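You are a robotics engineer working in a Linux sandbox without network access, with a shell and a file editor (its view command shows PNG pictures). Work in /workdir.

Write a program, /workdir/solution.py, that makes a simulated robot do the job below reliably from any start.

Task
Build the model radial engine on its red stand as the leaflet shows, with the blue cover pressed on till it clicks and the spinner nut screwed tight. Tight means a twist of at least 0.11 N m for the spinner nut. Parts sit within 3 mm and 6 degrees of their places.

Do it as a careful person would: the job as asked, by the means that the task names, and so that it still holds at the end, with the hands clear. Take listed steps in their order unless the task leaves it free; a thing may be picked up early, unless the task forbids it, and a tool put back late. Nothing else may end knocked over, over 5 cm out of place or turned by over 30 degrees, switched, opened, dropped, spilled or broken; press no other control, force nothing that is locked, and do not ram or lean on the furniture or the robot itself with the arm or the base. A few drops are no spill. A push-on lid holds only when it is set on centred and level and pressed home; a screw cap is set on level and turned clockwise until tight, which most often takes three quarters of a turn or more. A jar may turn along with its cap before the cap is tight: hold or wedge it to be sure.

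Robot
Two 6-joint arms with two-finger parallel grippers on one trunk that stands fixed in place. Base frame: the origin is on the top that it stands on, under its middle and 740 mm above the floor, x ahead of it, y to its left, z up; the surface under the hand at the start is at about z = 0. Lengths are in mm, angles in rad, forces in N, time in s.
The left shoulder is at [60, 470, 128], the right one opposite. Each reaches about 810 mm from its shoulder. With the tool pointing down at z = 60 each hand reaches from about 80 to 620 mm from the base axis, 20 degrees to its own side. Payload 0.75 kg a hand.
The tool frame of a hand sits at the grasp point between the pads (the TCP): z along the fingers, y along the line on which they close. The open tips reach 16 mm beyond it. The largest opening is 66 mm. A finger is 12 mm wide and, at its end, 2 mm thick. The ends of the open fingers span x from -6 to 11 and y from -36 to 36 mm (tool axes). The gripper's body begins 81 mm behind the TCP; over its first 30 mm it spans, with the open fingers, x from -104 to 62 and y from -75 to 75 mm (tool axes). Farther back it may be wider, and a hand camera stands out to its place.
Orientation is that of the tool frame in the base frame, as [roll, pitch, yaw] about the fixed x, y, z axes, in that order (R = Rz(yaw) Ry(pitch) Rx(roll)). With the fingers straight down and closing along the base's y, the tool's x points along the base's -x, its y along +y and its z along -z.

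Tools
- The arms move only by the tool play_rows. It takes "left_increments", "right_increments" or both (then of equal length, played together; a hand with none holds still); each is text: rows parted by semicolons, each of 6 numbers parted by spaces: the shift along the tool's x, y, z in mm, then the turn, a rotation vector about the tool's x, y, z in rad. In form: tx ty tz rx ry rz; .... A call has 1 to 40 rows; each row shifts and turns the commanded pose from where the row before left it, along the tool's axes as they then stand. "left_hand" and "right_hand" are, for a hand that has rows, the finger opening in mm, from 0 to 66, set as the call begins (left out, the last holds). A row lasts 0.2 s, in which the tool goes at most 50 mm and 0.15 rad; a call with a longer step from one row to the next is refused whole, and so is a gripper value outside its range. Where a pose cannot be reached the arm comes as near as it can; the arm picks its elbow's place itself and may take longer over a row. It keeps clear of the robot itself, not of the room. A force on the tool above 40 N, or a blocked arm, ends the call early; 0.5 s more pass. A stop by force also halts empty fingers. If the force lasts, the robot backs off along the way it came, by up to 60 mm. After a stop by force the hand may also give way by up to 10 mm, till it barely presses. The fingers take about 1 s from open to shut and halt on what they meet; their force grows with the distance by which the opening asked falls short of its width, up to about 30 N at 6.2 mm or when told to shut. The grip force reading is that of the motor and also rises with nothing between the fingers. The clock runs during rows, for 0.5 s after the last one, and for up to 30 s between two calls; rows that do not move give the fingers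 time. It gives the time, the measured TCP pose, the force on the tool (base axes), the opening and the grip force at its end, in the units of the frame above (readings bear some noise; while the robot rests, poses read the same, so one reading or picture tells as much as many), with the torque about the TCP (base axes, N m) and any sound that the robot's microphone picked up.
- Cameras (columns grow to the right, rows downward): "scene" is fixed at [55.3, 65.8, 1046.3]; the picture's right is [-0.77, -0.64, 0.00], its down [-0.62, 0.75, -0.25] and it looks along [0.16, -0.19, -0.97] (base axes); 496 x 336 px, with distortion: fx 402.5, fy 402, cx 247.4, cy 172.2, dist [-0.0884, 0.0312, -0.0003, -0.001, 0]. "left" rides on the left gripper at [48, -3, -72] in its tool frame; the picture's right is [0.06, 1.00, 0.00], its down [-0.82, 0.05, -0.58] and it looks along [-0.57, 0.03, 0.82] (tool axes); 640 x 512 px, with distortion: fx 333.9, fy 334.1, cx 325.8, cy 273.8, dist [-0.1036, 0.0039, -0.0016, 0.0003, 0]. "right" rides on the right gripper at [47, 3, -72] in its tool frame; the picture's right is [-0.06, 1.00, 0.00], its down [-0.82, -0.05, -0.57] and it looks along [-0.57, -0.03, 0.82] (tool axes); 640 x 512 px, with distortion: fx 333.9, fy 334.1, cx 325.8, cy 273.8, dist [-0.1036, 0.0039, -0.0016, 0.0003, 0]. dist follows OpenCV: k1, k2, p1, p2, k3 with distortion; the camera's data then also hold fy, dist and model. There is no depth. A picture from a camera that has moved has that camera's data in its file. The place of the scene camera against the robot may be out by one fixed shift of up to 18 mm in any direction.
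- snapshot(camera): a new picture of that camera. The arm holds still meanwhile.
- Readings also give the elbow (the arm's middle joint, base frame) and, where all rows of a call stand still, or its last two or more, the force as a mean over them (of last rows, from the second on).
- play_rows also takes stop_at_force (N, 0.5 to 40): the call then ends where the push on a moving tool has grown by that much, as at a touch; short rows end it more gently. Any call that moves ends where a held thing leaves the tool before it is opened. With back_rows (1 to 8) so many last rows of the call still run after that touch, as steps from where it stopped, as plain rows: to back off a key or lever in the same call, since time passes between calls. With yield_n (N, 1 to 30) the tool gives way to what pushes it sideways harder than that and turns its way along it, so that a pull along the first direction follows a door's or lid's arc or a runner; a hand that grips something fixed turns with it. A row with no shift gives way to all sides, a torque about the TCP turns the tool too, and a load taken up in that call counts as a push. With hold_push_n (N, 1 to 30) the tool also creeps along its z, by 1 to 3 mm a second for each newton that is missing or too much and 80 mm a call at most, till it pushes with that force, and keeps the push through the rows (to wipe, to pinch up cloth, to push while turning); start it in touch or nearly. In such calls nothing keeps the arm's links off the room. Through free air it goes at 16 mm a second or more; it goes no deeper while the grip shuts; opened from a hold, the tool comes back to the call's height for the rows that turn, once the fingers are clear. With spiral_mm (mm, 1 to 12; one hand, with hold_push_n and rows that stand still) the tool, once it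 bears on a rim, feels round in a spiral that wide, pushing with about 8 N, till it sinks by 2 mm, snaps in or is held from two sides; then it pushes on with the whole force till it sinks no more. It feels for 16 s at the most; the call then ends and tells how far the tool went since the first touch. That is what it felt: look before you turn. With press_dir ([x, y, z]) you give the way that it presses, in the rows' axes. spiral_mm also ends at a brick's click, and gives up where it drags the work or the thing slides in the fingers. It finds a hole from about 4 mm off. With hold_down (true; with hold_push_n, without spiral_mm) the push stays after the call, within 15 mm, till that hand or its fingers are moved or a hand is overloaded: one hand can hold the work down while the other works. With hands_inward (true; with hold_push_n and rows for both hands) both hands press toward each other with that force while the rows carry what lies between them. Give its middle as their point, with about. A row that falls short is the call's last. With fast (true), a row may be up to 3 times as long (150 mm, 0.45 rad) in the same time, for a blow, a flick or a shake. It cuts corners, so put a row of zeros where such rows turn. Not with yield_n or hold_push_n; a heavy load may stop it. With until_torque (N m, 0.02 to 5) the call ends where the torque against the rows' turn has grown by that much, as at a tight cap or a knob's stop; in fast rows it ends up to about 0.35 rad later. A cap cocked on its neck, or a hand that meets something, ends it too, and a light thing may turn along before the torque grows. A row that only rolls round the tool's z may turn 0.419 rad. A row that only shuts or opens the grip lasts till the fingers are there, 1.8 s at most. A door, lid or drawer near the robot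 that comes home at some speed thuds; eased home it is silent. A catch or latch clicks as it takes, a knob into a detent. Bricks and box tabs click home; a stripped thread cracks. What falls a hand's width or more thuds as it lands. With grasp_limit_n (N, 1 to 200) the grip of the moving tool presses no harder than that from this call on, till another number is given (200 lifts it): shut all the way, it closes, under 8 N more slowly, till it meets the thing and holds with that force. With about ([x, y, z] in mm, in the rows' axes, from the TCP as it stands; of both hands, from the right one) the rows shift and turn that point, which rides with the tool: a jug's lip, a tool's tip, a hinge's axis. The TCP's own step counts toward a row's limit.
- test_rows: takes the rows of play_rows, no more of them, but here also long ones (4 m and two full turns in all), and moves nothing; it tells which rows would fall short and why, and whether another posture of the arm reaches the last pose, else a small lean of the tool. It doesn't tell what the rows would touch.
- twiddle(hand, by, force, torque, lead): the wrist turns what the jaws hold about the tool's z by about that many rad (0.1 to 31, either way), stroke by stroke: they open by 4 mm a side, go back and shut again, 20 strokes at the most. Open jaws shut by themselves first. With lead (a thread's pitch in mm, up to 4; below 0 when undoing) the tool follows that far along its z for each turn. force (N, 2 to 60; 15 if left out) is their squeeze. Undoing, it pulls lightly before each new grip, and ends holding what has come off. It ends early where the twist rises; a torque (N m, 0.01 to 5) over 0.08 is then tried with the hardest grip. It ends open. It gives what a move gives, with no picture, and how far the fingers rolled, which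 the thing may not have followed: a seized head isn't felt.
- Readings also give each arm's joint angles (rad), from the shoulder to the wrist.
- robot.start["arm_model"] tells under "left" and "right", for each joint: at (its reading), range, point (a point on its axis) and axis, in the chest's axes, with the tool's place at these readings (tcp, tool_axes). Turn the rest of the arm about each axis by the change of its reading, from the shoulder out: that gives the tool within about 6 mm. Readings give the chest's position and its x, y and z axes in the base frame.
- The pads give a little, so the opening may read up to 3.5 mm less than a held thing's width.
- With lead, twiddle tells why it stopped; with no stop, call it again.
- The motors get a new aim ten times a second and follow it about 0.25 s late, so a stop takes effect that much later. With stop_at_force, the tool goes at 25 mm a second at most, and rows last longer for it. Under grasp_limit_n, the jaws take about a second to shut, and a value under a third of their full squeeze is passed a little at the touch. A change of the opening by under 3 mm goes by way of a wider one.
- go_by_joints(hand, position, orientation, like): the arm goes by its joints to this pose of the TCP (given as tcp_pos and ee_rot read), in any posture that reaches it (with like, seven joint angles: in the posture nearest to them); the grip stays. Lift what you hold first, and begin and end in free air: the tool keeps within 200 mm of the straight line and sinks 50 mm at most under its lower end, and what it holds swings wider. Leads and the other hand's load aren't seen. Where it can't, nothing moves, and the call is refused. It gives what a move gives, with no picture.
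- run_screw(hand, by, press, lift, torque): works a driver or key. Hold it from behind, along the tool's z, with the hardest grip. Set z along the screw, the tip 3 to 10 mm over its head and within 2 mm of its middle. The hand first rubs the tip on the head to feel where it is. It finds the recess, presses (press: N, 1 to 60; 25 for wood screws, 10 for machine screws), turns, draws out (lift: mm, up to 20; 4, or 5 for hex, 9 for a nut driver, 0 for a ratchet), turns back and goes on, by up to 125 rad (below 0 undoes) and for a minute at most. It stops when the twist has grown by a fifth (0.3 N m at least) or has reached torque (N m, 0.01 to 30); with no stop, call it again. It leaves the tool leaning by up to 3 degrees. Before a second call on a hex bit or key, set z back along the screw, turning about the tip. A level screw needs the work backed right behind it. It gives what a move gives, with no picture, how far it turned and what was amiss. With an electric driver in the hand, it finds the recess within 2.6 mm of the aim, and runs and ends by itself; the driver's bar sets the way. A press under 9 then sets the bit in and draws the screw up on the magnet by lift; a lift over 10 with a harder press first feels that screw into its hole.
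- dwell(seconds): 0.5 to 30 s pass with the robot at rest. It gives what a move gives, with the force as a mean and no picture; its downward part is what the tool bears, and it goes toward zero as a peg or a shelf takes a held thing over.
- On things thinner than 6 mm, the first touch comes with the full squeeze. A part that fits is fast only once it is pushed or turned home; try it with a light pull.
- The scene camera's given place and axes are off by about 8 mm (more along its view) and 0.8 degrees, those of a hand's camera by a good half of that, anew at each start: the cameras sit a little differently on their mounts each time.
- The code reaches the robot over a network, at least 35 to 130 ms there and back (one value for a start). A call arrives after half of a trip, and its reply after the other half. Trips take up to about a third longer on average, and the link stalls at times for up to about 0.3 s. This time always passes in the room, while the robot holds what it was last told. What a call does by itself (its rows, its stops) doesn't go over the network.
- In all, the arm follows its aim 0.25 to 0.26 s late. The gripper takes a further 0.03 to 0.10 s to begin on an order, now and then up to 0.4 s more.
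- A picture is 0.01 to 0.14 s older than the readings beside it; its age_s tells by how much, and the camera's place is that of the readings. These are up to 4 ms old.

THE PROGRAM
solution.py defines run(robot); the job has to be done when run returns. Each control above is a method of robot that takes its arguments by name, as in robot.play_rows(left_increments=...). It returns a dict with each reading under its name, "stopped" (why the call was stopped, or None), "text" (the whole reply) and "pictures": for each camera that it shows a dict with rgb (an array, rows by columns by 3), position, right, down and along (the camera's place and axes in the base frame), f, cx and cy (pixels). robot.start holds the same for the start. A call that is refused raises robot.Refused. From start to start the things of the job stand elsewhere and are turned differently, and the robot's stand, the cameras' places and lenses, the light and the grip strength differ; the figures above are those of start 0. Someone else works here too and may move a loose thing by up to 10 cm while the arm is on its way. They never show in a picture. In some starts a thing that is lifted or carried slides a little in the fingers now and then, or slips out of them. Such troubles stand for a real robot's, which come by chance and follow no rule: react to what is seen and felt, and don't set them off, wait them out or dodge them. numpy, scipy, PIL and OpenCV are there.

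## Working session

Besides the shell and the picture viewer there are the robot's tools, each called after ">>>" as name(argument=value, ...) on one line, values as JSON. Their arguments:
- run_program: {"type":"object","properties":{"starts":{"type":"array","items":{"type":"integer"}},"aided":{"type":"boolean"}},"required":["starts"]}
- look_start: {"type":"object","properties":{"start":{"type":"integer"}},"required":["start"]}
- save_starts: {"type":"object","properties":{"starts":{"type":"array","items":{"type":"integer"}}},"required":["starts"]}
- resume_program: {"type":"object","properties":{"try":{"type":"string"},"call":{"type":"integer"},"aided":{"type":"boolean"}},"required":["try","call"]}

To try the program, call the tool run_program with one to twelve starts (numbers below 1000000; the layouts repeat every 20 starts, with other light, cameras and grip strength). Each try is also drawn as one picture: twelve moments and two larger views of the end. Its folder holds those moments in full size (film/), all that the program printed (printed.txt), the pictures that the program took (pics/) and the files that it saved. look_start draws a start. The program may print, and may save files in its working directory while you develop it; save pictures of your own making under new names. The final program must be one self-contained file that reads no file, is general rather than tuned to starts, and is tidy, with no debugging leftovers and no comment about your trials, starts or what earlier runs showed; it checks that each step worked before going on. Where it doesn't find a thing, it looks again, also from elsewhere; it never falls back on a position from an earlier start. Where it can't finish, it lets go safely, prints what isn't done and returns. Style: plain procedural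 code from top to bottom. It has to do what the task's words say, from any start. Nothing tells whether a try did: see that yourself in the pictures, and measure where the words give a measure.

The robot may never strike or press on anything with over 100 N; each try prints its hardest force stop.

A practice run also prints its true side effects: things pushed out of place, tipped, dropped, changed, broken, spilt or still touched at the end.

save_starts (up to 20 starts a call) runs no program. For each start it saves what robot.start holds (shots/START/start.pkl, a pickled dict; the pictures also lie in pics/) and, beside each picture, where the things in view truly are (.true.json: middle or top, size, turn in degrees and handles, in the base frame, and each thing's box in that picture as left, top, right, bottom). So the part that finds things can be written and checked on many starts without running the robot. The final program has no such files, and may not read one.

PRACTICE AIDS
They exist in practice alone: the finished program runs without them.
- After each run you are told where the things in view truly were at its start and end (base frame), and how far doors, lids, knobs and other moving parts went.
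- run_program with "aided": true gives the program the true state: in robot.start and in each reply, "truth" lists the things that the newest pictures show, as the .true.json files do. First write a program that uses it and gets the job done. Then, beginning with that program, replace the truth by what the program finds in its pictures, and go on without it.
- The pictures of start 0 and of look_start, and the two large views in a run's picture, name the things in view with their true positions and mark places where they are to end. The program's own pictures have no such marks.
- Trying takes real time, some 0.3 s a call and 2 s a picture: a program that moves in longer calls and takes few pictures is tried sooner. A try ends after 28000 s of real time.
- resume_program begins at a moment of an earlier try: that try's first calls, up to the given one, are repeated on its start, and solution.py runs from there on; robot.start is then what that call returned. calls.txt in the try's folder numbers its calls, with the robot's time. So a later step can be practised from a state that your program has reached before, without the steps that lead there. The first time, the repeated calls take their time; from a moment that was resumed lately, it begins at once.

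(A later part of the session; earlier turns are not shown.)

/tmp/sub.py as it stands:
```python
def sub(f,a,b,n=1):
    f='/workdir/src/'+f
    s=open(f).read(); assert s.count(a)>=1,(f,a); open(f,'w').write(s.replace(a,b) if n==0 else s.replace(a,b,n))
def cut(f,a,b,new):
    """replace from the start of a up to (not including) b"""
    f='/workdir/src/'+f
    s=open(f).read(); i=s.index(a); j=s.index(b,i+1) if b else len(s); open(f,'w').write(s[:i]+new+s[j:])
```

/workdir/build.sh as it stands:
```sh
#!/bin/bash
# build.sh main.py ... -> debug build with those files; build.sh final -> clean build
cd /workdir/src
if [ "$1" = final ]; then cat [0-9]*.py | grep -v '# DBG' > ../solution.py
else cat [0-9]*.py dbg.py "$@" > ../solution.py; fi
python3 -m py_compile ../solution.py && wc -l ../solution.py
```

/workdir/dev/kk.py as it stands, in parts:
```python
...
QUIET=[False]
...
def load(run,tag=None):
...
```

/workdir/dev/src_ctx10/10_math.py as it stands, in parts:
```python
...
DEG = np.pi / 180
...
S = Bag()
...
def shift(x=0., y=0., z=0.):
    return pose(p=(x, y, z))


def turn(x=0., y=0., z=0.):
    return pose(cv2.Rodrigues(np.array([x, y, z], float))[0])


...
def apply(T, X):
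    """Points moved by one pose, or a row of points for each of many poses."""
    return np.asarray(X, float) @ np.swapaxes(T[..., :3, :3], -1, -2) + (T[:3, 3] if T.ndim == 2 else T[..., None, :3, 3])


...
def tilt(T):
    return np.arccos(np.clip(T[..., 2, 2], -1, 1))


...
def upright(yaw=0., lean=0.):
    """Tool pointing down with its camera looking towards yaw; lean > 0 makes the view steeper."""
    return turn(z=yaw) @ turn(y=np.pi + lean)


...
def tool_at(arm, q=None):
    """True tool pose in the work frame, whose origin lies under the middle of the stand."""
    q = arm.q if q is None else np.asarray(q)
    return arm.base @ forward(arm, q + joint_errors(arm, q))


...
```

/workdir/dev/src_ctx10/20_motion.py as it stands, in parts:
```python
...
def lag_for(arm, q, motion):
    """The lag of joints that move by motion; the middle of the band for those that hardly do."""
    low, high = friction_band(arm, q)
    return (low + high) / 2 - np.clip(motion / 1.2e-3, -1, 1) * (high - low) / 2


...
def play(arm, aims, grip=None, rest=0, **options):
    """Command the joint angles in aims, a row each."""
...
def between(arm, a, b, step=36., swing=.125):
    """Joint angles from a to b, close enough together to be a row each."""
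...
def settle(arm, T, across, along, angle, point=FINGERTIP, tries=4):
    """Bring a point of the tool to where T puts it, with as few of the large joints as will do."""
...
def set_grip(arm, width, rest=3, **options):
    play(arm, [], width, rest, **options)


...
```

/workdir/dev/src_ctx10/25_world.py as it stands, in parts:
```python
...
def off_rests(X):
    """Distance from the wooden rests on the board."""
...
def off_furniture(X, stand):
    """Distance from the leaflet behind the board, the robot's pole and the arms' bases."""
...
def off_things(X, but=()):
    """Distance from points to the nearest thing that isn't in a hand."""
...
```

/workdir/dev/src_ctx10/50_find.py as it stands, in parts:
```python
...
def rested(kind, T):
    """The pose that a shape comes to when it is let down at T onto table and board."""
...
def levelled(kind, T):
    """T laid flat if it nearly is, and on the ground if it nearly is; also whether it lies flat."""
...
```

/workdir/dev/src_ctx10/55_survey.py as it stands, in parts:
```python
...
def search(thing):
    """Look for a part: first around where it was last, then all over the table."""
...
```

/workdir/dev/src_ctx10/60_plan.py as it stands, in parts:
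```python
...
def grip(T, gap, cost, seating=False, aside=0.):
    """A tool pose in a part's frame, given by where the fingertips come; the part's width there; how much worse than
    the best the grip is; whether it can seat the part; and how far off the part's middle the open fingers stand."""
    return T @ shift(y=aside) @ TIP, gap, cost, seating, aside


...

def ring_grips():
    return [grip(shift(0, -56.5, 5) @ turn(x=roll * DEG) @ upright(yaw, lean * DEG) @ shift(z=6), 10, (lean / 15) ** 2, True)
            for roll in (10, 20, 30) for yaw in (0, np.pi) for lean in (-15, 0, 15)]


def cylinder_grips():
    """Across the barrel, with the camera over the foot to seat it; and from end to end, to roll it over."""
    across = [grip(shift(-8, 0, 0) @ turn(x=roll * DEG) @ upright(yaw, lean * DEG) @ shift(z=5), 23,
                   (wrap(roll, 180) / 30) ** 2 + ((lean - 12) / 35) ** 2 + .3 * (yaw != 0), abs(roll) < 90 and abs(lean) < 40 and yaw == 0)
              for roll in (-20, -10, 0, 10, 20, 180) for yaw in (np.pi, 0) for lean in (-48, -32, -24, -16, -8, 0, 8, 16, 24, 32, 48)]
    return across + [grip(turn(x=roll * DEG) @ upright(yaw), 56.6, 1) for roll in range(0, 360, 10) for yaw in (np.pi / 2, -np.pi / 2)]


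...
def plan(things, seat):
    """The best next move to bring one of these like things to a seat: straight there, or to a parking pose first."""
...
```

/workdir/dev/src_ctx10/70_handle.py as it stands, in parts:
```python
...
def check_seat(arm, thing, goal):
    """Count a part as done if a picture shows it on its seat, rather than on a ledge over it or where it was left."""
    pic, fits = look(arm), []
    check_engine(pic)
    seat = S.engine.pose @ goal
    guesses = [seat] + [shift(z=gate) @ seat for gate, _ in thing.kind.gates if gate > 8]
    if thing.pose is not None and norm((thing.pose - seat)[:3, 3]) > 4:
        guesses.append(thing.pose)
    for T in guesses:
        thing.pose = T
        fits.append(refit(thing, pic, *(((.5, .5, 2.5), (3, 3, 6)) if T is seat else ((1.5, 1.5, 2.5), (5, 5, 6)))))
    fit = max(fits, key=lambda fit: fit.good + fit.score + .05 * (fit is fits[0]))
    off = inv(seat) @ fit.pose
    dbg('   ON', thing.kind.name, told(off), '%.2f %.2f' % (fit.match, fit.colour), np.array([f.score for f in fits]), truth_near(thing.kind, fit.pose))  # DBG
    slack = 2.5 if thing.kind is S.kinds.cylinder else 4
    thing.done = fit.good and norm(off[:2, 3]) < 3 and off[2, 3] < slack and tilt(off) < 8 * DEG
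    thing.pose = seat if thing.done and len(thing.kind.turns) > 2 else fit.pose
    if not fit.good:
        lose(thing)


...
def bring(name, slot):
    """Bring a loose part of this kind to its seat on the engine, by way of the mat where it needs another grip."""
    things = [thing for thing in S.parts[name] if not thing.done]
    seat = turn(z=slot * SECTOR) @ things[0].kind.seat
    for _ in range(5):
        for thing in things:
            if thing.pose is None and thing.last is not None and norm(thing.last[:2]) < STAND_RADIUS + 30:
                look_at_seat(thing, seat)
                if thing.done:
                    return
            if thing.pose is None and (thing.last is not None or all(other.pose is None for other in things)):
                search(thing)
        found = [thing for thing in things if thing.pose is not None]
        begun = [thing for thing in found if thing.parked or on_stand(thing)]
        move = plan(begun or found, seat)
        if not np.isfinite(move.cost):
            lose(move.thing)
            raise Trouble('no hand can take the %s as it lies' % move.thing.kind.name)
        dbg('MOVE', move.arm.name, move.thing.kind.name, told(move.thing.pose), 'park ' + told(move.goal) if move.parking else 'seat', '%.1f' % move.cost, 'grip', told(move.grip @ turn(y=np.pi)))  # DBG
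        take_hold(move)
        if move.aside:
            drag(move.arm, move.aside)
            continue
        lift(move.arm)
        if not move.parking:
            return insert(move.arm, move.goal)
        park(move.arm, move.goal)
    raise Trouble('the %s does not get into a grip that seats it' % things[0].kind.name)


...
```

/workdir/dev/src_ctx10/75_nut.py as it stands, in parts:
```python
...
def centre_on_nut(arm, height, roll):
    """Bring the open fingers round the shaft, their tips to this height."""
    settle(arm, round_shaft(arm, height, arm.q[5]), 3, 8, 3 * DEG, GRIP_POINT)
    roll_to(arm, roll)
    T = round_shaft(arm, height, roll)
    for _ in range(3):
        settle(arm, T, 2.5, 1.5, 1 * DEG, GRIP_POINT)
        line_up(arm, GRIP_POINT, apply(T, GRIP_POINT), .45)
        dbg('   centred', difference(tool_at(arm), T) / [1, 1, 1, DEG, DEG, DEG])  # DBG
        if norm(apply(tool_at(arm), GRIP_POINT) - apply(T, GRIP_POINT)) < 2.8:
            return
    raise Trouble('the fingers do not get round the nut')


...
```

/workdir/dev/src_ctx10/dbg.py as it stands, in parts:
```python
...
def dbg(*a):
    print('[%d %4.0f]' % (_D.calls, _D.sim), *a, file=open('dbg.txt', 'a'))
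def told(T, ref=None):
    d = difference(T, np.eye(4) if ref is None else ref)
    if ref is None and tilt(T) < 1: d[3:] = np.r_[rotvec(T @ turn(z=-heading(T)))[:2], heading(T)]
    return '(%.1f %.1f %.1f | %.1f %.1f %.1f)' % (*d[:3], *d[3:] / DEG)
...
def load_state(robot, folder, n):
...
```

View /workdir/v/a.png

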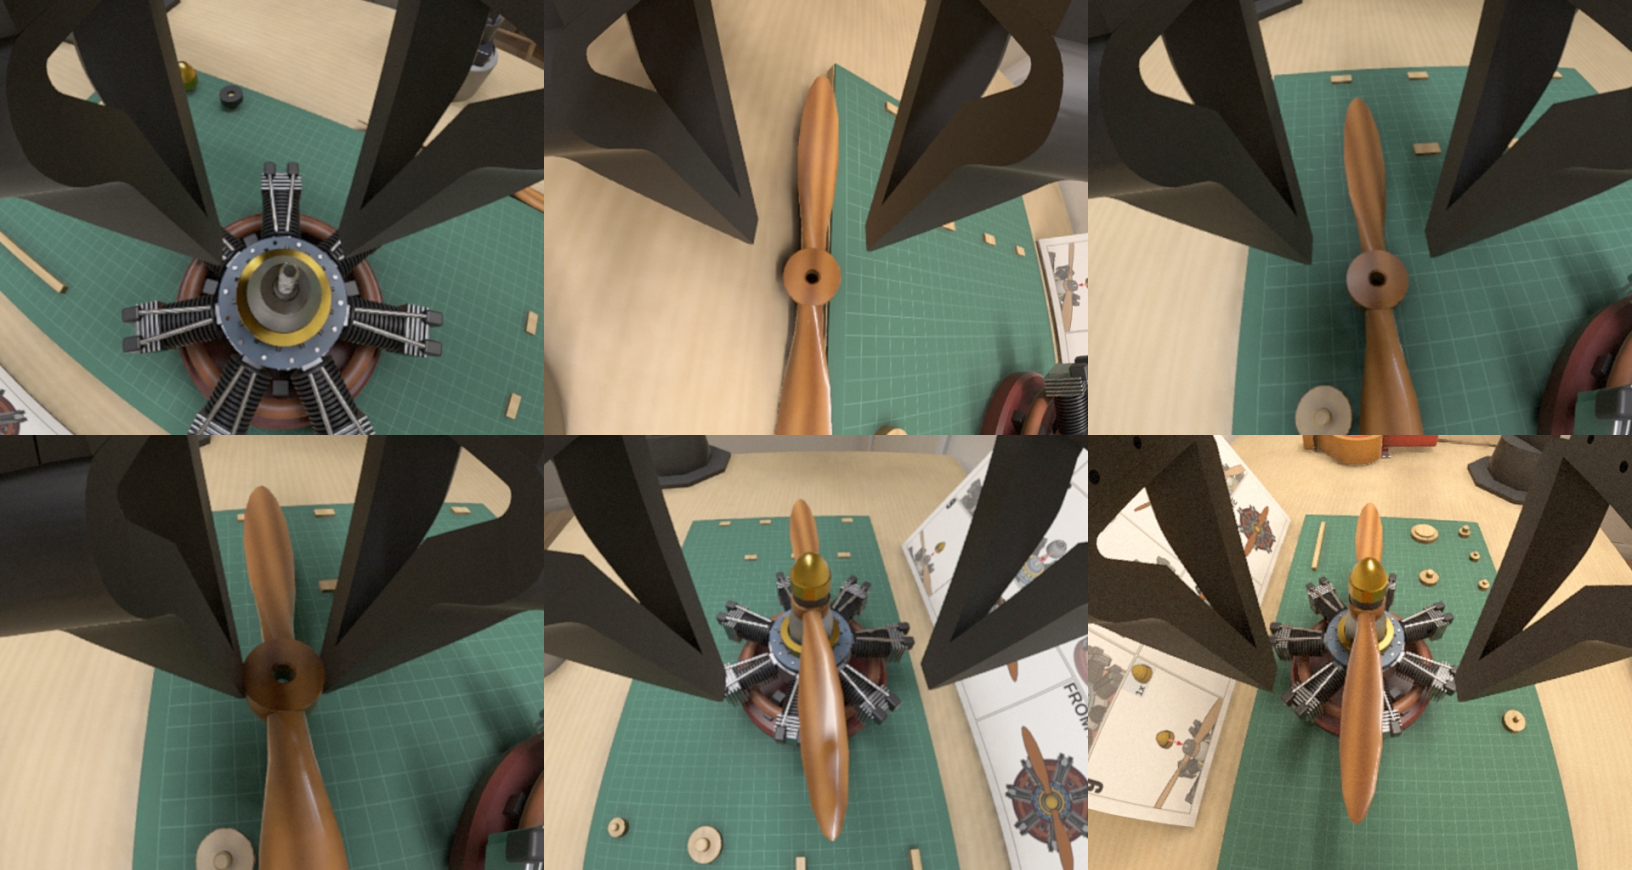

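```bash
cd /workdir; sed -n '/^\[143 /,/^\[200 /p' runs/030_start144/dbg.txt | sed -e 's/grid.*//' | cut -c1-170 | grep -v spot | head -50; echo; for s in 150 147; do grep -A200 "STATE wrench" runs/030_start$s/dbg.txt | grep -E "twist|nut|propel" | cut -c1-140 | tail -22; done
```

```text
[143  249]    engine (0.8 0.6 1.0 | 0.2 -0.2 0.0) 0.45 254 
[143  249]    ON finned cylinder (-0.4 -0.1 -1.1 | 0.2 3.9 -0.1) 0.62 0.92 [0.6  0.59] T:+1 -0 -1 z59 y0 t2 E0 0 0
[143  249] STATE cylinder 1 cpu 36
[143  249] MOVE left finned cylinder (-2.7 230.3 23.0 | -0.0 -0.0 -83.6) seat 0.1 grip (-3.4 0.0 10.5 | 0.0 8.0 0.0)
[147  261]    place finned cylinder (-2.8 229.7 22.7 | -2.3 0.8 -83.8) moved (-0.1 -0.5 -0.3 | -2.3 0.8 -0.2) 0.61 0.93 T:-0 -0 +0 z25 y-84 t0 E0 0 0
[153  268]    unsettled [ 0.86  0.92  0.45  0.32 -0.12 -0.03]
[153  268]    at grip [-0.87 -0.94  0.38]
[154  270]    shut 22.4 22.0
[158  274]    in hand SLID (-0.3 0.9 15.3 | -4.8 39.2 -2.0) 0.41 0.64 [0.15 0.33] w 21.8 T:-1 -1 -1 z45 y-81 t42 E0 0 0
[161  284]    in hand SLID (-0.4 -1.5 -2.7 | -0.3 6.2 -0.3) 0.57 0.80 [0.26 0.51] w 21.8 T:+0 +1 -1 z88 y52 t5 E0 0 0
[161  284]    engine (0.1 -0.2 0.4 | -0.0 -0.0 0.5) 0.42 164 
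[161  284] TROUBLE the finned cylinder has slid too far in the fingers 
[166  300]    in hand SLID (1.2 1.4 2.8 | -0.2 0.1 0.3) 0.61 0.77 [0.32 0.53] w 21.8 T:-1 -0 -1 z57 y151 t0 E0 0 0
[173  310]    place finned cylinder (-108.8 208.3 23.7 | -0.0 -0.9 150.3) moved (0.2 -0.5 0.7 | -0.0 -0.9 0.1) 0.67 0.62 T:-2 +1 -1 z25 y151 t0 E0 0 0
[173  310] MOVE left finned cylinder (-108.8 208.3 23.7 | -0.0 -0.9 150.3) seat 0.1 grip (-3.4 0.0 10.5 | 0.0 8.0 0.0)
[176  314]    place finned cylinder (-111.1 209.4 22.7 | 0.7 2.6 150.4) moved (-2.3 1.1 -1.0 | 0.7 3.5 0.2) 0.60 0.93 T:-0 -0 +0 z25 y151 t0 E0 0 0
[179  319]    at grip [ 0.24 -1.24  0.51]
[180  321]    shut 22.4 21.5
[184  326]    in hand  (0.9 0.4 -0.7 | -0.8 2.4 -0.9) 0.56 0.80 [0.5  0.51] w 22.4 T:-0 -0 -0 z60 y151 t0 E0 0 0
[188  339]    in hand SLID (0.8 0.4 0.2 | 7.9 3.0 -0.0) 0.53 0.93 [0.33 0.51] w 22.1 T:+0 +0 +0 z85 y52 t10 E0 0 0
[188  339]    engine (0.2 0.4 0.0 | -0.1 0.0 0.2) 0.58 206 
[192  343]    unsettled [ 1.75 -2.29  0.94 -0.53 -0.48  0.09]
[195  346]    lined up 3 [0.31 0.32]
[195  346]    over gate [ 0.03 -0.64 20.77]
[196  348]    by arm [-0.52  0.26 20.34]
[197  350]    by arm [-1.13  3.08 13.95]
[199  351]    in hand SLID (0.4 -0.5 0.6 | 8.9 19.5 0.9) 0.54 0.92 [0.22 0.52] w 21.8 T:-1 +1 -0 z72 y53 t21 E0 3 2
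[199  351]    WIDE (-0.3 0.5 0.5 | -0.0 -0.1 -0.2) (0.0 2.9 0.3 | 0.0 0.0 1.6) 0.27 0.45
[199  351]    engine (0.0 2.9 0.3 | 0.0 0.0 1.6) 0.45 188 
[199  351] TROUBLE the finned cylinder has slid too far in the fingers 
[203  358]    in hand  (0.1 0.1 -0.1 | -0.3 0.1 -0.4) 0.52 0.69 [0.43 0.43] w 21.8 T:+0 +1 -0 z58 y60 t1 E0 3 2
[210  368]    place finned cylinder (-110.4 119.3 23.4 | 0.0 0.3 60.1) moved (0.2 -0.2 0.4 | 0.0 0.3 0.1) 0.62 0.80 T:+1 -0 -0 z25 y60 t0 E0 3 2
[210  368] MOVE left finned cylinder (-110.4 119.3 23.4 | 0.0 0.3 60.1) seat 0.1 grip (-3.4 0.0 10.5 | 0.0 8.0 0.0)
[213  372]    place finned cylinder (-110.3 119.9 23.1 | 0.8 -0.5 59.7) moved (0.2 0.6 -0.3 | 0.8 -0.8 -0.4) 0.59 0.93 T:+0 -1 -0 z25 y60 t0 E0 3 2
[217  378]    at grip [-0.71 -0.09 -0.42]
[218  380]    shut 22.4 21.8
[222  384]    in hand  (0.4 0.4 -0.5 | -0.8 1.5 -1.0) 0.56 0.86 [0.52 0.53] w 22.4 T:+0 -1 -0 z61 y60 t0 E0 3 2
[225  390]    in hand SLID (0.2 0.4 0.4 | -7.1 1.0 -1.7) 0.54 0.92 [0.44 0.52] w 22.1 T:+0 +0 +0 z88 y53 t6 E0 3 2
[225  390]    engine (0.0 2.7 -0.0 | -0.1 0.0 1.7) 0.60 205 
[233  398]    lined up 5 [-0.23 -0.09]
[233  398]    over gate [ 0.39 -0.24 23.49]
[234  400]    by arm [ 0.32  0.58 10.12]
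[236  401]    in hand  (-0.0 0.0 -0.0 | -0.2 -0.1 -0.0) 0.54 0.92 [0.52 0.52] w 22.1 T:-0 +0 -0 z69 y53 t1 E0 3 2
[236  401]    engine (0.1 2.7 -0.0 | -0.1 -0.0 1.8) 0.55 180 
[236  401]    gate 18.5 [0.3  0.51 9.66]
[237  404]    down [ 0.35 -0.39 -0.05]
[242  410]    engine (0.1 3.3 0.8 | 0.3 -0.0 1.8) 0.45 309 
[242  410]    ON finned cylinder (-0.3 -0.5 -0.9 | 0.3 3.3 -0.2) 0.65 0.94 [0.63 0.62] T:-0 -0 -1 z59 y53 t2 E0 3 2
[242  410] STATE cylinder 6 cpu 49
[242  410] MOVE left finned cylinder (93.0 231.3 23.0 | -0.0 -0.0 -114.9) park (-110.0 90.0 23.0 | 0.0 0.0 90.0) 1.6 grip (-3.4 0.0 10.5 | 0.0 8.0 0.0)

[594  988]    twist -0.00 0.07 [  0.2   -0.2  131.04] 24.8 33.1 lag [ 0.54 -2.23 -2.05  0.55  1.56 -2.53]
[595  990]    twist 0.02 0.06 [  0.2   -0.29 130.94] 24.8 33.1 lag [ 0.11 -1.7  -2.67  1.38  1.78 -8.  ]
[596  991]    twist -0.01 0.03 [  0.19  -0.28 130.93] 24.8 33.6 lag [ 0.21 -0.3  -5.1   1.11  4.16 -4.05]
[597  992]    twist 0.00 0.07 [  0.1   -0.4  130.95] 24.8 32.7 lag [-0.17 -2.27 -1.66  1.41  0.7  -3.47]
[598  993]    twist 0.00 0.03 [  0.1   -0.41 130.95] 24.8 33.3 lag [ 0.   -2.78 -0.78  0.95 -0.17 -7.4 ]
[599  994]    twist -0.02 0.03 [ -0.01  -0.51 130.94] 24.8 32.5 lag [ 0.26 -2.23 -1.73 -0.41  0.67 -3.34]
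[600  995]    twist -0.01 0.05 [ -0.1   -0.51 130.85] 24.8 33.2 lag [-0.31 -3.04  0.02  0.68 -0.72 -2.84]
[601  996]    twist 0.00 0.06 [ -0.1   -0.5  130.85] 24.8 33.2 lag [-0.74 -2.24 -1.39  1.8   0.65 -4.23]
[602  997]    twist -0.01 0.06 [ -0.21  -0.59 130.84] 24.8 32.6 lag [-0.97 -1.39 -2.86  1.7   2.   -2.5 ]
[603  998]    twist -0.01 0.06 [ -0.21  -0.58 130.84] 24.8 32.9 lag [-1.23 -0.65 -4.16  2.38  3.27 -2.71]
[604  999]    twist 0.08 0.15 [ -0.3   -0.61 130.75] 24.8 32.5 lag [ -1.03  -2.9    0.1    1.46  -0.58 -10.45]
[605 1000]    twist 0.07 0.13 [ -0.31  -0.61 130.74] 24.8 33.1 lag [ -0.54  -2.36  -0.83   0.17   0.34 -11.03]
[609 1004]    nut (-0.2 -0.1 127.7 | -0.5 0.8 -0.1) 0.61 0.92 T:-0 -0 -1 z139 y-57 t0 E0 0 -1
[616 1013]    twist 0.11 0.19 [ -0.7    0.18 130.92] 24.8 32.9 lag [  0.33  -0.2   -5.23   2.9    4.38 -13.58]
[617 1014]    twist 0.14 0.19 [ -0.69   0.27 130.92] 24.8 33.0 lag [  0.45  -1.48  -3.     2.91   2.59 -18.49]
[618 1015]    twist 0.17 0.25 [ -0.68   0.26 130.83] 24.8 33.0 lag [  0.41  -2.26  -1.31   3.     0.95 -19.54]
[619 1016]    twist 0.18 0.25 [ -0.69   0.38 130.72] 24.8 32.9 lag [  0.63  -1.11  -2.96   2.72   2.98 -21.36]
[620 1017]    twist 0.15 0.24 [ -0.59   0.27 130.72] 24.8 33.1 lag [  0.54  -0.91  -3.32   3.07   2.63 -15.48]
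[621 1018]    twist 0.13 0.18 [ -0.58   0.37 130.53] 24.8 33.2 lag [  0.68  -1.93  -0.87   3.01   0.66 -17.36]
[622 1019]    twist 0.13 0.21 [ -0.69   0.37 130.42] 24.8 32.4 lag [  0.67  -1.78  -0.78   2.62   0.89 -15.43]
[623 1020]    twist 0.13 0.2 [ -0.59   0.39 130.21] 24.8 32.8 lag [  0.31  -0.1   -3.06   3.97   2.85 -15.72]
[629 1029]    propeller (0.3 0.1 107.6 | -0.7 0.9 89.9) 0.65 0.83 T:-0 -0 -0 z113 y-91 t1 E0 0 -1
[663 1072]    twist 0.01 0.06 [ -0.08   0.1  131.94] 25.0 33.0 lag [-0.57  2.07 -1.99  0.69  1.71 -5.28]
[664 1073]    twist 0.00 0.06 [ -0.07   0.08 131.93] 25.0 33.4 lag [-0.41  0.91  0.04  0.27 -0.35 -4.15]
[665 1074]    twist 0.02 0.07 [  0.03   0.08 131.83] 25.0 33.0 lag [-0.26  0.7   0.74  0.28 -1.33 -6.  ]
[666 1076]    twist -0.00 0.04 [  0.02   0.1  131.83] 25.0 32.6 lag [-0.39  2.03 -1.6   0.63  1.03 -5.07]
[667 1076]    twist 0.00 0.08 [  0.01   0.1  131.84] 25.0 33.4 lag [-0.15  2.87 -3.08 -0.02  2.52 -2.79]
[668 1078]    twist -0.03 0.01 [  0.03   0.09 131.83] 25.0 33.0 lag [-0.25  1.39 -0.47  0.25 -0.11 -2.89]
[672 1081]    nut (-0.0 0.1 128.0 | -0.1 1.0 0.0) 0.64 0.93 T:-0 -0 -2 z139 y-67 t0 E0 0 0
[684 1094]    twist -0.00 0.06 [ -0.21   0.4  133.88] 24.7 33.0 lag [-1.08 -4.9   5.    1.64 -4.64 -3.56]
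[685 1095]    twist 0.01 0.09 [ -0.24   0.47 133.89] 24.7 32.8 lag [-0.01 -5.35  5.78 -0.9  -5.02 -3.56]
[686 1096]    twist 0.01 0.06 [ -0.24   0.58 133.79] 24.7 33.1 lag [ 0.16 -5.51  6.39 -1.06 -5.21 -5.41]
[687 1097]    twist 0.01 0.04 [ -0.13   0.59 133.79] 24.7 33.3 lag [-0.1  -4.78  5.1   0.04 -4.22 -7.67]
[688 1098]    twist 0.03 0.09 [ -0.12   0.62 133.79] 24.7 32.9 lag [-0.78 -3.71  3.24  1.83 -2.35 -7.31]
[689 1099]    twist 0.05 0.1 [ -0.11   0.61 133.68] 24.7 32.8 lag [-0.86 -4.48  4.93  2.05 -4.03 -9.42]
[690 1100]    twist 0.08 0.18 [ -0.03   0.72 133.69] 24.7 33.0 lag [-0.28 -3.59  3.35  1.22 -2.34 -8.85]
[691 1101]    twist 0.13 0.22 [ -0.04   0.71 133.69] 24.7 33.0 lag [ -0.09  -3.86   3.83   0.71  -2.82 -13.68]
[692 1102]    twist 0.13 0.18 [ -0.04   0.7  133.69] 24.7 33.1 lag [  0.11  -4.13   4.29   0.17  -3.28 -17.49]
[693 1103]    twist 0.18 0.28 [  0.06   0.69 133.7 ] 24.7 33.4 lag [  0.49  -4.09   4.24  -0.41  -3.53 -18.13]
[694 1104]    twist 0.17 0.24 [  0.08   0.6  133.59] 24.7 32.6 lag [ -0.15  -4.31   4.96   0.98  -4.63 -20.76]
[695 1105]    twist 0.18 0.27 [  0.06   0.61 133.6 ] 24.7 33.2 lag [ -0.07  -2.67   2.08   0.76  -1.76 -18.65]
[696 1106]    twist 0.16 0.23 [  0.06   0.61 133.6 ] 24.7 33.2 lag [  0.14  -2.96   2.59   0.21  -2.26 -19.46]
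[697 1107]    twist 0.25 0.36 [  0.05   0.6  133.6 ] 24.7 33.6 lag [  0.34  -3.21   3.02  -0.32  -2.69 -23.28]
[703 1115]    propeller (-0.2 -0.2 107.1 | -0.1 -0.5 90.2) 0.64 0.79 T:-0 -0 -0 z113 y-90 t0 E0 0 0
```

```bash
cd /workdir; awk -F'[][ ]+' '$2>=575 && $2<=640' runs/030_start145/dbg.txt | sed -e 's/grid.*//' | cut -c1-150 | head -40; echo;  awk -F'[][ ]+' '$2>=415 && $2<=465' runs/030_start146/dbg.txt | sed -e 's/grid.*//' | cut -c1-170 | head -50
```

```text
[580  935]    lined up 4 [-0.38  0.55]
[580  935]    centred [ 0.07  0.71  0.47 -0.24  0.58 -0.33]
[582  940]    stroke 129.37142857142857 [  0.47  -0.3  134.26] 25.3 6.2 0.04
[586  946]    lined up 1 [0.34 0.18]
[586  946]    centred [ 0.48  0.02  1.88 -0.19  0.55  0.07]
[588  952]    stroke 128.5857142857143 [  0.09   0.28 135.17] 25.3 5.9 0.1
[598  963]    lined up 5 [ 0.12 -0.43]
[598  963]    centred [-0.17 -0.43  2.9  -0.07 -0.08  0.24]
[601  966]    lined up 2 [-0.02  0.19]
[601  966]    centred [-0.    0.17  3.79 -0.05 -0.08 -0.12]
[604  968]    lined up 2 [-0.05  0.16]
[604  968]    centred [ 0.13  0.29 -2.9  -0.64  0.3  -0.05]
[604  968] TROUBLE the fingers do not get round the nut 
[608  976]    engine (0.2 -0.1 0.5 | 0.2 -0.1 -0.2) 0.56 717 
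[608  976]    nut (0.1 0.1 130.5 | 0.4 -0.2 0.0) 0.60 0.85 T:-0 +1 -2 z141 y160 t0 E0 0 0
[613  982]    lined up 2 [ 0.42 -0.15]
[613  982]    centred [ 0.17 -0.47  2.24  0.1  -0.13 -0.14]
[616  985]    engine (-0.1 -0.1 -0.1 | 0.0 -0.0 -0.1) 0.54 557 
[616  985]    nut (-0.0 -0.1 130.5 | 0.6 0.6 0.1) 0.56 0.92 T:+0 +0 -1 z141 y160 t0 E0 0 0
[616  985] STATE wrench cpu 94
[618  986]    engine (-0.0 -0.1 0.3 | 0.0 -0.0 -0.1) 0.53 551 
[618  986]    nut (-0.1 -0.1 130.1 | 0.4 0.7 0.1) 0.56 0.90 T:+0 +0 -1 z141 y160 t0 E0 0 0
[622  990]    lined up 2 [ 0.34 -0.05]
[622  990]    centred [ 0.21 -0.28  2.41  0.19 -0.06 -0.07]
[625  994]    twist 0.01 0.05 [  0.12  -0.6  136.33] 24.6 31.4 lag [ 0.15 -8.68  8.58 -1.07 -5.42 -7.8 ]
[626  995]    twist 0.01 0.04 [  0.02  -0.61 136.22] 24.4 30.6 lag [ 0.44 -8.22  8.08 -1.39 -4.69 -7.46]
[627  996]    twist 0.00 0.06 [ -0.07  -0.62 136.23] 24.4 30.3 lag [ 0.7  -8.43  8.44 -1.66 -4.78 -4.13]
[628  997]    twist -0.01 0.02 [ -0.08  -0.63 136.23] 24.4 30.9 lag [ 0.96 -7.34  6.48 -2.36 -2.98 -5.71]
[629  998]    twist 0.02 0.04 [ -0.23  -0.67 136.29] 24.4 30.5 lag [ 0.45 -3.54 -0.59 -0.52  3.79 -9.55]
[630  999]    twist -0.01 0.03 [ -0.31  -0.68 136.2 ] 24.4 31.9 lag [ 1.16 -3.82  0.2  -1.99  3.31 -4.83]
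[631 1000]    twist 0.01 0.07 [ -0.36  -0.67 136.17] 24.4 30.6 lag [-0.11 -3.29 -0.62  1.43  4.12 -5.52]
[632 1001]    twist -0.01 0.02 [ -0.52  -0.46 135.99] 24.4 31.0 lag [ 1.15 -4.55  2.22 -0.59  1.15 -6.47]
[633 1002]    twist 0.00 0.07 [ -0.66  -0.38 135.96] 24.4 31.2 lag [ 0.84 -1.81 -2.62  0.96  5.43 -3.21]
[634 1003]    twist -0.02 0.04 [ -0.64  -0.28 135.97] 24.4 31.1 lag [ 1.48 -2.04 -2.26 -0.51  4.64 -2.67]
[635 1004]    twist 0.01 0.07 [ -0.66  -0.16 135.96] 24.4 31.4 lag [ 0.71 -2.53 -1.31  1.81  3.37 -4.12]
[636 1005]    twist 0.02 0.08 [ -0.75  -0.18 135.97] 24.4 31.0 lag [ 1.53 -1.8  -2.68  0.04  4.85 -6.41]
[637 1006]    twist 0.03 0.09 [ -0.56  -0.16 135.86] 24.4 30.9 lag [ 0.66 -2.4  -1.22  1.5   3.06 -7.16]
[638 1007]    twist 0.04 0.08 [ -0.57  -0.06 135.85] 24.4 31.1 lag [  0.5   -1.45  -2.89   2.21   4.17 -10.22]

[418  703]    at grip [-0.06 -0.13 -0.32]
[419  704]    shut 21.2 32.9
[423  709]    in hand  (-0.7 0.0 -1.0 | -0.5 -0.4 -0.1) 0.56 0.87 [0.52 0.51 0.53] w 21.2 T:-0 -0 -1 z57 y-90 t0 E0 0 0
[427  723]    in hand  (-0.8 -0.1 -0.6 | 0.1 0.0 0.0) 0.67 0.92 [0.64 0.65 0.65] w 21.2 T:-0 -0 -0 z150 y9 t1 E0 0 0
[427  723]    engine (0.7 -0.0 1.1 | -0.1 -0.2 -0.1) 0.52 641 
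[430  726]    lined up 2 [0.18 0.14]
[430  726]    over gate [-0.17 -0.11 21.77]
[431  729]    by arm [-0.15 -0.04 10.67]
[433  730]    in hand  (-0.6 0.1 -0.9 | 0.1 0.3 0.0) 0.61 0.95 [0.6  0.6  0.61] w 21.2 T:-0 +1 -1 z134 y9 t1 E0 0 0
[433  730]    engine (0.7 0.1 1.2 | -0.0 -0.2 -0.1) 0.52 653 
[433  730]    gate 16.2 [-0.13  0.17 10.55]
[434  733]    down [ 0.13 -0.52 -0.63]
[439  738]    engine (0.8 0.1 1.0 | -0.0 -0.3 -0.1) 0.54 825 
[439  738]    ON hub spacer (-1.5 -0.0 1.8 | -2.1 8.0 -0.2) 0.59 0.90 [0.56 0.51] T:-1 -0 -3 z123 y9 t1 E0 0 0
[439  738] TROUBLE the hub spacer is not on its seat 
[439  738] MOVE left hub spacer (1.8 0.2 121.6 | 2.0 -8.3 179.7) seat 0.6 grip (5.8 0.0 17.5 | 0.0 10.0 0.0)
[442  748]    engine (-0.1 0.2 1.1 | -0.1 0.0 -0.1) 0.57 848 
[442  748]    place hub spacer (0.1 0.0 120.9 | 1.1 -6.3 15.2) moved (-1.4 -0.3 -0.8 | -0.9 1.6 0.2) 0.57 0.68 T:+0 +0 -2 z123 y9 t1 E0 0 0
[447  754]    unsettled [-0.22  0.23 -1.6   0.27  0.52 -0.03]
[447  754]    at grip [-0.06 -0.29 -1.61]
[448  756]    shut 21.2 34.0
[452  760]    in hand  (0.1 0.3 1.2 | -0.3 0.1 -0.0) 0.46 0.85 [0.42 0.43 0.53] w 21.2 T:-0 -0 -1 z148 y9 t0 E0 0 0
[455  770]    in hand SLIDSLID (0.4 0.1 1.6 | -0.3 7.5 -0.2) 0.65 0.93 [0.45 0.46 0.63] w 21.2 T:-1 -0 +0 z143 y174 t5 E0 0 0
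[455  770]    engine (0.8 0.1 1.2 | -0.0 -0.2 -0.0) 0.52 641 
[457  773]    lined up 1 [0.07 0.25]
[457  773]    over gate [ 0.03 -0.18 20.36]
[458  776]    by arm [-0.53 -0.21 13.34]
[459  777]    by arm [-0.4  -0.14  9.31]
[461  778]    in hand  (0.2 -0.0 -0.6 | 0.2 0.1 -0.0) 0.60 0.92 [0.58 0.59 0.59] w 21.2 T:-0 -0 -1 z132 y174 t1 E0 0 0
[461  778]    engine (0.7 0.2 1.3 | -0.1 -0.1 -0.2) 0.52 590 
[461  778]    gate 16.2 [-0.17 -0.23  9.23]
[462  781]    down [ 0.1  -0.16  0.69]
```

```bash
cd /workdir; cat /tmp/pl.py; cat /tmp/sub.py; python3 - <<'E'
import re,collections
L=open('/workdir/truth_all.txt').read()
print(L[:900])
E
```

```text
exec(open('/workdir/dev/kk.py').read())
import time
exec(open('/workdir/src/dbg.py').read().split("_call = call")[0].split("def load_state")[1].join(["_D=Bag();_pk=pickle\ndef load_state",""]))
def show(m): return '%s %s -> %s %.1f grip %s aside %.1f'%(m.arm.name,told(m.thing.pose),'park '+told(m.goal) if m.parking else 'seat',m.cost,told(m.grip@turn(y=np.pi)),m.aside)
def go(name,T=None):
    th=S.parts[name][0]; th.parked=0
    if T is not None: th.pose=T
    for i in range(5):
        t0=time.time(); m=plan([th],th.kind.seat); print('  ',show(m),'t%.1f'%(time.time()-t0))
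        if not m.parking: break
        th.pose=levelled(th.kind,rested(th.kind,m.goal))[0]; th.parked+=1
if __name__=='__main__':
  load_state(None,'/workdir/runs/025_start119',392); go('propeller')
  load_state(None,'/workdir/runs/025_start119',45); go('exhaust')
  load_state(None,'/workdir/runs/025_start117',45); go('exhaust')
  n=max(int(f[-8:-4]) for f in glob.glob('/workdir/runs/025_start110/st/0*')); load_state(None,'/workdir/runs/025_start110',n)
  for yaw in range(0,360,60):
    print(yaw); go('nut',rested(S.kinds.nut,shift(20,-200,30)@turn(z=yaw*DEG)@turn(y=120*DEG)))
def sub(f,a,b,n=1):
    f='/workdir/src/'+f
    s=open(f).read(); assert s.count(a)>=1,(f,a); open(f,'w').write(s.replace(a,b) if n==0 else s.replace(a,b,n))
def cut(f,a,b,new):
    """replace from the start of a up to (not including) b"""
    f='/workdir/src/'+f
    s=open(f).read(); i=s.index(a); j=s.index(b,i+1) if b else len(s); open(f,'w').write(s[:i]+new+s[j:])
== start 0 [289.9, 10.3, 233.6] [362.7, -271.7, 237.2] [-0.1, -0.2, 128] 
    blue cover     [293, -186, 28] yaw -90 tilt 0 [18, 38] 
    crankcase      [373, -50, 73] yaw -90 tilt 0 [11, 134] 
    engine project [335, -50, 13] yaw -90 tilt 0 [0, 26] 
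    exhaust ring   [401, -246, 23] yaw -90 tilt 0 [18, 28] 
    finned cylinde [166, -124, 12] yaw -90 tilt 90 [-1, 25] 
    finned cylinde [173, 22, 14] yaw -78 tilt 0 [0, 28] 
    finned cylinde [299, 50, 25] yaw -177 tilt 0 [11, 39] 
    finned cylinde [346, 150, 25] yaw 77 tilt 0 [11, 39] 
    finned cylinde [384, 72, 25] yaw 124 tilt 0 [11, 39] 
    finned cylinde [424, 163, 25] yaw -12 tilt 0 [11, 39] 
    finned cylinde [456, 100, 25] yaw 46 tilt 0 [11, 39] 
    gear housing   [194, -344, 15] yaw 57 tilt 24 [-2, 32] 
    hub spacer     [223, -178, 22] yaw -90 tilt 0 [18, 26] 
    ignition ring  [289, -282, 23] yaw -90 tilt 0 [18, 27]
```

```bash
cd /workdir; python3 - <<'E'
import re,collections
d=collections.defaultdict(list)
for blk in open('/workdir/truth_all.txt').read().split('== start')[1:]:
    rows=[(l[4:18].strip(),eval(re.search(r'\[.*?\]',l)[0]),l) for l in blk.splitlines()[1:] if l.strip()]
    C=[r[1] for r in rows if r[0]=='crankcase'][0]
    for n,p,l in rows:
        if n in('blue cover','wooden propell','gear housing'): d[n].append('%d,%d(%s,t%s)'%(p[0]-C[0],p[1]-C[1],re.search(r'yaw (-?\d+)',l)[1],re.search(r'tilt (\d+)',l)[1]))
        if n=='finned cylinde': d['c'].append(p)
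for n in d:
    if n!='c': print(n,' '.join(d[n]))
import numpy as np
c=np.array(d['c']); print(c.min(0),c.max(0), (c[:,1]<0).sum())
E
cat > /tmp/g.py <<'E'
__name__='x'
exec(open('/tmp/pl.py').read())
QUIET[0]=True
import sys
rng=np.random.default_rng(1)
for run in ('030_start140','030_start148'):
  st=sorted(int(f[-8:-4]) for f in glob.glob('/workdir/runs/%s/st/0*'%run))
  for name,k in (('exhaust',0),('cover',8),('ignition',9),('housing',10),('propeller',11),('spacer',12),('nut',13)):
    load_state(None,'/workdir/runs/'+run,st[k])
    th=S.parts[name][0]; bad=[];n=0;t0=time.time()
    while n<10:
        p=np.r_[rng.uniform(90,520),rng.uniform(-380,380),0]-S.arms[0].stand
        T=shift(p[0],p[1],40)@turn(z=rng.uniform(0,6.28))
        X=apply(shift(z=-25)@T,th.kind.skin[::7])
        if off_furniture(X,S.arms[0].stand).min()<12 or off_things(X,[th]).min()<12 or off_rests(X).min()<3: continue
        th.pose=levelled(th.kind,rested(th.kind,T))[0]; th.parked=0; n+=1
        m=plan([th],th.kind.seat)
        if not np.isfinite(m.cost) or m.cost>9: bad.append(told(th.pose)+' %.0f'%m.cost)
    print(run[-3:],name,'%.0fs'%(time.time()-t0),len(bad),*bad,flush=True)
E
./py /tmp/g.py
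```

```text
blue cover -80,-136(-90,t0) -80,-136(-90,t0) -181,-310(-96,t10) -80,-136(-90,t0) -80,-136(-90,t0) -215,-155(98,t0) -64,-314(53,t0) -13,-319(-130,t0) -80,-136(-90,t0) -231,-218(-167,t0) -244,-185(77,t0) -125,-46(171,t0) -219,-273(-69,t0) -2,146(-76,t3) -36,-324(-119,t0) -80,-136(-90,t0) -80,-136(-90,t0) -51,-310(96,t10) -164,-274(-52,t12) -207,-24(20,t11)
gear housing -179,-294(57,t24) -203,-5(40,t0) -206,-95(172,t0) -212,-203(51,t0) -224,-62(99,t0) -207,-300(66,t0) -198,-98(135,t0) -214,31(51,t0) -179,-319(-133,t0) -114,-308(-158,t0) 29,-302(52,t0) -118,-300(-87,t0) -33,-297(130,t0) -142,-59(113,t0) -201,-194(54,t0) -187,-297(-4,t0) -218,-156(68,t0) -240,-248(15,t0) -232,-103(-60,t0) -230,-194(-71,t0)
wooden propell -188,270(-87,t32) -214,-177(-87,t0) -142,48(-90,t0) -185,165(-91,t39) -188,124(-90,t32) -142,48(-90,t0) -142,48(-90,t0) -142,48(-90,t0) -142,48(-90,t0) -237,15(-71,t0) -142,48(-90,t0) -233,26(-76,t0) 54,319(-5,t0) -208,-133(97,t0) -142,48(-90,t0) -142,48(-90,t0) -142,48(-90,t0) -142,48(-90,t0) -225,169(-88,t0) -71,-294(-1,t0)
[ 103 -124   12] [518 381  27] 4
140 exhaust 25s 8 (-64.3 394.5 0.0 | 0.0 0.0 51.9) inf (-272.5 244.8 0.0 | 0.0 0.0 -166.4) inf (-273.9 184.0 0.0 | 0.0 0.0 -29.3) inf (71.1 345.1 0.0 | 0.0 0.0 -122.4) inf (-72.2 410.6 0.0 | 0.0 0.0 102.7) inf (-269.8 -185.9 0.0 | 0.0 0.0 -117.2) inf (-264.6 -195.0 0.0 | 0.0 0.0 69.0) inf (79.0 385.6 0.0 | 0.0 0.0 8.1) inf
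140 cover 17s 0
140 ignition 14s 0
140 housing 18s 0
140 propeller 13s 0
140 spacer 17s 1 (99.0 -9.2 11.0 | 0.0 0.0 95.3) inf
140 nut 16s 0
148 exhaust 25s 5 (-131.6 -402.2 0.0 | 0.0 0.0 -82.9) inf (-83.9 -365.9 0.0 | 0.0 0.0 -126.2) inf (-47.3 -426.0 0.0 | 0.0 0.0 76.4) inf (98.1 -346.0 0.0 | 0.0 0.0 -19.6) inf (56.7 -381.3 0.0 | 0.0 0.0 -58.7) inf
148 cover 17s 0
148 ignition 14s 0
148 housing 16s 0
148 propeller 13s 0
148 spacer 17s 0
148 nut 18s 0
```

```bash
cd /workdir; grep -n -B6 -A14 "slipped" runs/030_start149/dbg.txt | sed -e 's/grid.*//' | cut -c1-190 | head -40; python3 - <<'E'
exec(open('/tmp/sub.py').read())
cut('60_plan.py','def ring_grips():','def cylinder_grips','''def ring_grips():
    """Astride the tube, leaning out to clear the shaft; less deep where the ring lies on the ground."""
    return [grip(shift(0, -56.5, 5) @ turn(x=roll * DEG) @ upright(yaw, lean * DEG) @ shift(z=depth), 10, (lean / 15) ** 2 + 6 - depth, True)
            for roll, depth in ((10, 6), (20, 6), (30, 6), (10, 4), (8, 2.5)) for yaw in (0, np.pi) for lean in (-15, 0, 15)]


''')
sub('70_handle.py','tilt(off) < 8 * DEG','tilt(off) < 12 * DEG')
sub('75_nut.py','''    for _ in range(3):
        settle(arm, T, 2.5''','''    for _ in range(5):
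        settle(arm, T, 2.5''')
E
sed -i "s/(('exhaust',0),.*('nut',13)):/(('exhaust',0),):/" /tmp/g.py; ./py /tmp/g.py
```

```text
115-[164  281] STATE cylinder 2 cpu 35
116-[164  281] MOVE left finned cylinder (55.2 114.8 23.0 | 0.0 -0.0 88.1) seat 0.1 grip (-3.4 0.0 10.5 | 0.0 8.0 0.0)
117-[167  290]    place finned cylinder (55.4 115.2 22.9 | 2.4 1.0 88.2) moved (0.2 0.4 -0.1 | 2.4 1.0 0.1) 0.65 0.91 T:-0 -1 +0 z25 y88 t0 E0 0 0
118-[172  297]    unsettled [ 0.03 -0.94 -0.27 -0.25  0.51  0.12]
119-[172  297]    at grip [-0.91  0.07 -0.36]
120-[173  298]    shut 22.4 23.4
121:[175  302] TROUBLE the finned cylinder slipped out of the fingers 
122-[181  308]   spot finned cylinder [ 54.36 105.27  37.39] 0.73 0.68 0.85 (57.9 108.9 22.9 | 0.9 -0.6 61.3)
123-[181  308] MOVE left finned cylinder (-154.4 198.2 23.0 | -0.0 -0.0 -79.8) seat 0.1 grip (-3.4 0.0 10.5 | 0.0 8.0 0.0)
124-[184  318]    place finned cylinder (-155.9 201.9 22.3 | 0.0 1.3 -89.3) moved (-1.6 3.7 -0.7 | -0.1 1.3 -9.5) 0.28 0.04 T:+67 +18 +1 z25 y-76 t0 E0 0 0
125-[184  318] TROUBLE the finned cylinder is not where it was 
126-[190  325]   spot finned cylinder [-94.64 216.27  37.39] 0.67 0.69 0.82 (-88.7 220.6 22.7 | 0.2 -0.3 -75.6)
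127-[190  325] MOVE left finned cylinder (57.9 108.9 23.0 | 0.0 -0.0 61.3) seat 0.1 grip (-3.4 0.0 10.5 | 0.0 8.0 0.0)
128-[193  333]    place finned cylinder (58.1 109.4 22.4 | 2.9 -0.5 61.2) moved (0.3 0.5 -0.6 | 2.9 -0.5 -0.0) 0.65 0.93 T:-1 -0 +1 z25 y61 t0 E0 0 0
129-[197  339]    at grip [-0.4   0.7  -0.03]
130-[198  341]    shut 22.4 22.9
131-[202  346]    in hand  (0.9 0.1 -0.6 | 0.1 2.9 0.2) 0.58 0.89 [0.55 0.55] w 22.4 T:-1 +0 -0 z59 y61 t1 E0 0 0
132-[205  351]    in hand  (0.8 0.3 -0.6 | -0.8 2.6 0.1) 0.61 0.88 [0.57 0.57] w 22.4 T:+0 -0 -1 z86 y102 t1 E0 0 0
133-[205  351]    engine (0.1 0.0 0.0 | -0.1 -0.0 0.0) 0.62 155 
134-[208  354]    lined up 2 [-0.03 -0.2 ]
135-[208  354]    over gate [ 0.17 -0.15 22.21]
140 exhaust 41s 0
148 exhaust 41s 0
```

```bash
cd /workdir; cat > dev/xdrop.py <<'E'
_follow = follow
_R = Bag(rng=None, n={})
def follow(arm, path, grip=None, rest=0, **options):
    if _R.rng is None: _R.rng = np.random.default_rng(int(abs(arm.q[0]) * 1e7) % 100003)
    who = __import__('sys')._getframe(1).f_code.co_name
    if arm.load and who == 'travel' and len(path) > 5 and not _R.n.get(id(arm.load)):
        if _R.rng.random() < (.1 if arm.load.kind is S.kinds.cylinder else .4):
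            _R.n[id(arm.load)] = 1
            k = 1 + int(_R.rng.random() ** 1.5 * (len(path) - 1))
            _follow(arm, path[:k], grip)
            dbg('INJECTED DROP', arm.load.kind.name, k, len(path), told(tool_at(arm) @ arm.load.in_hand))
            gap = arm.load.gap
            play(arm, between(arm, arm.aim, path[min(k + 2, len(path) - 1)] - lag_for(arm, arm.q, 0), 49, .148), gap + 9)
            set_grip(arm, 0, 5)
            return _follow(arm, path[k:], grip, rest)
    return _follow(arm, path, grip, rest, **options)
E
./build.sh ../dev/xdrop.py
```

```text
2256 ../solution.py
```

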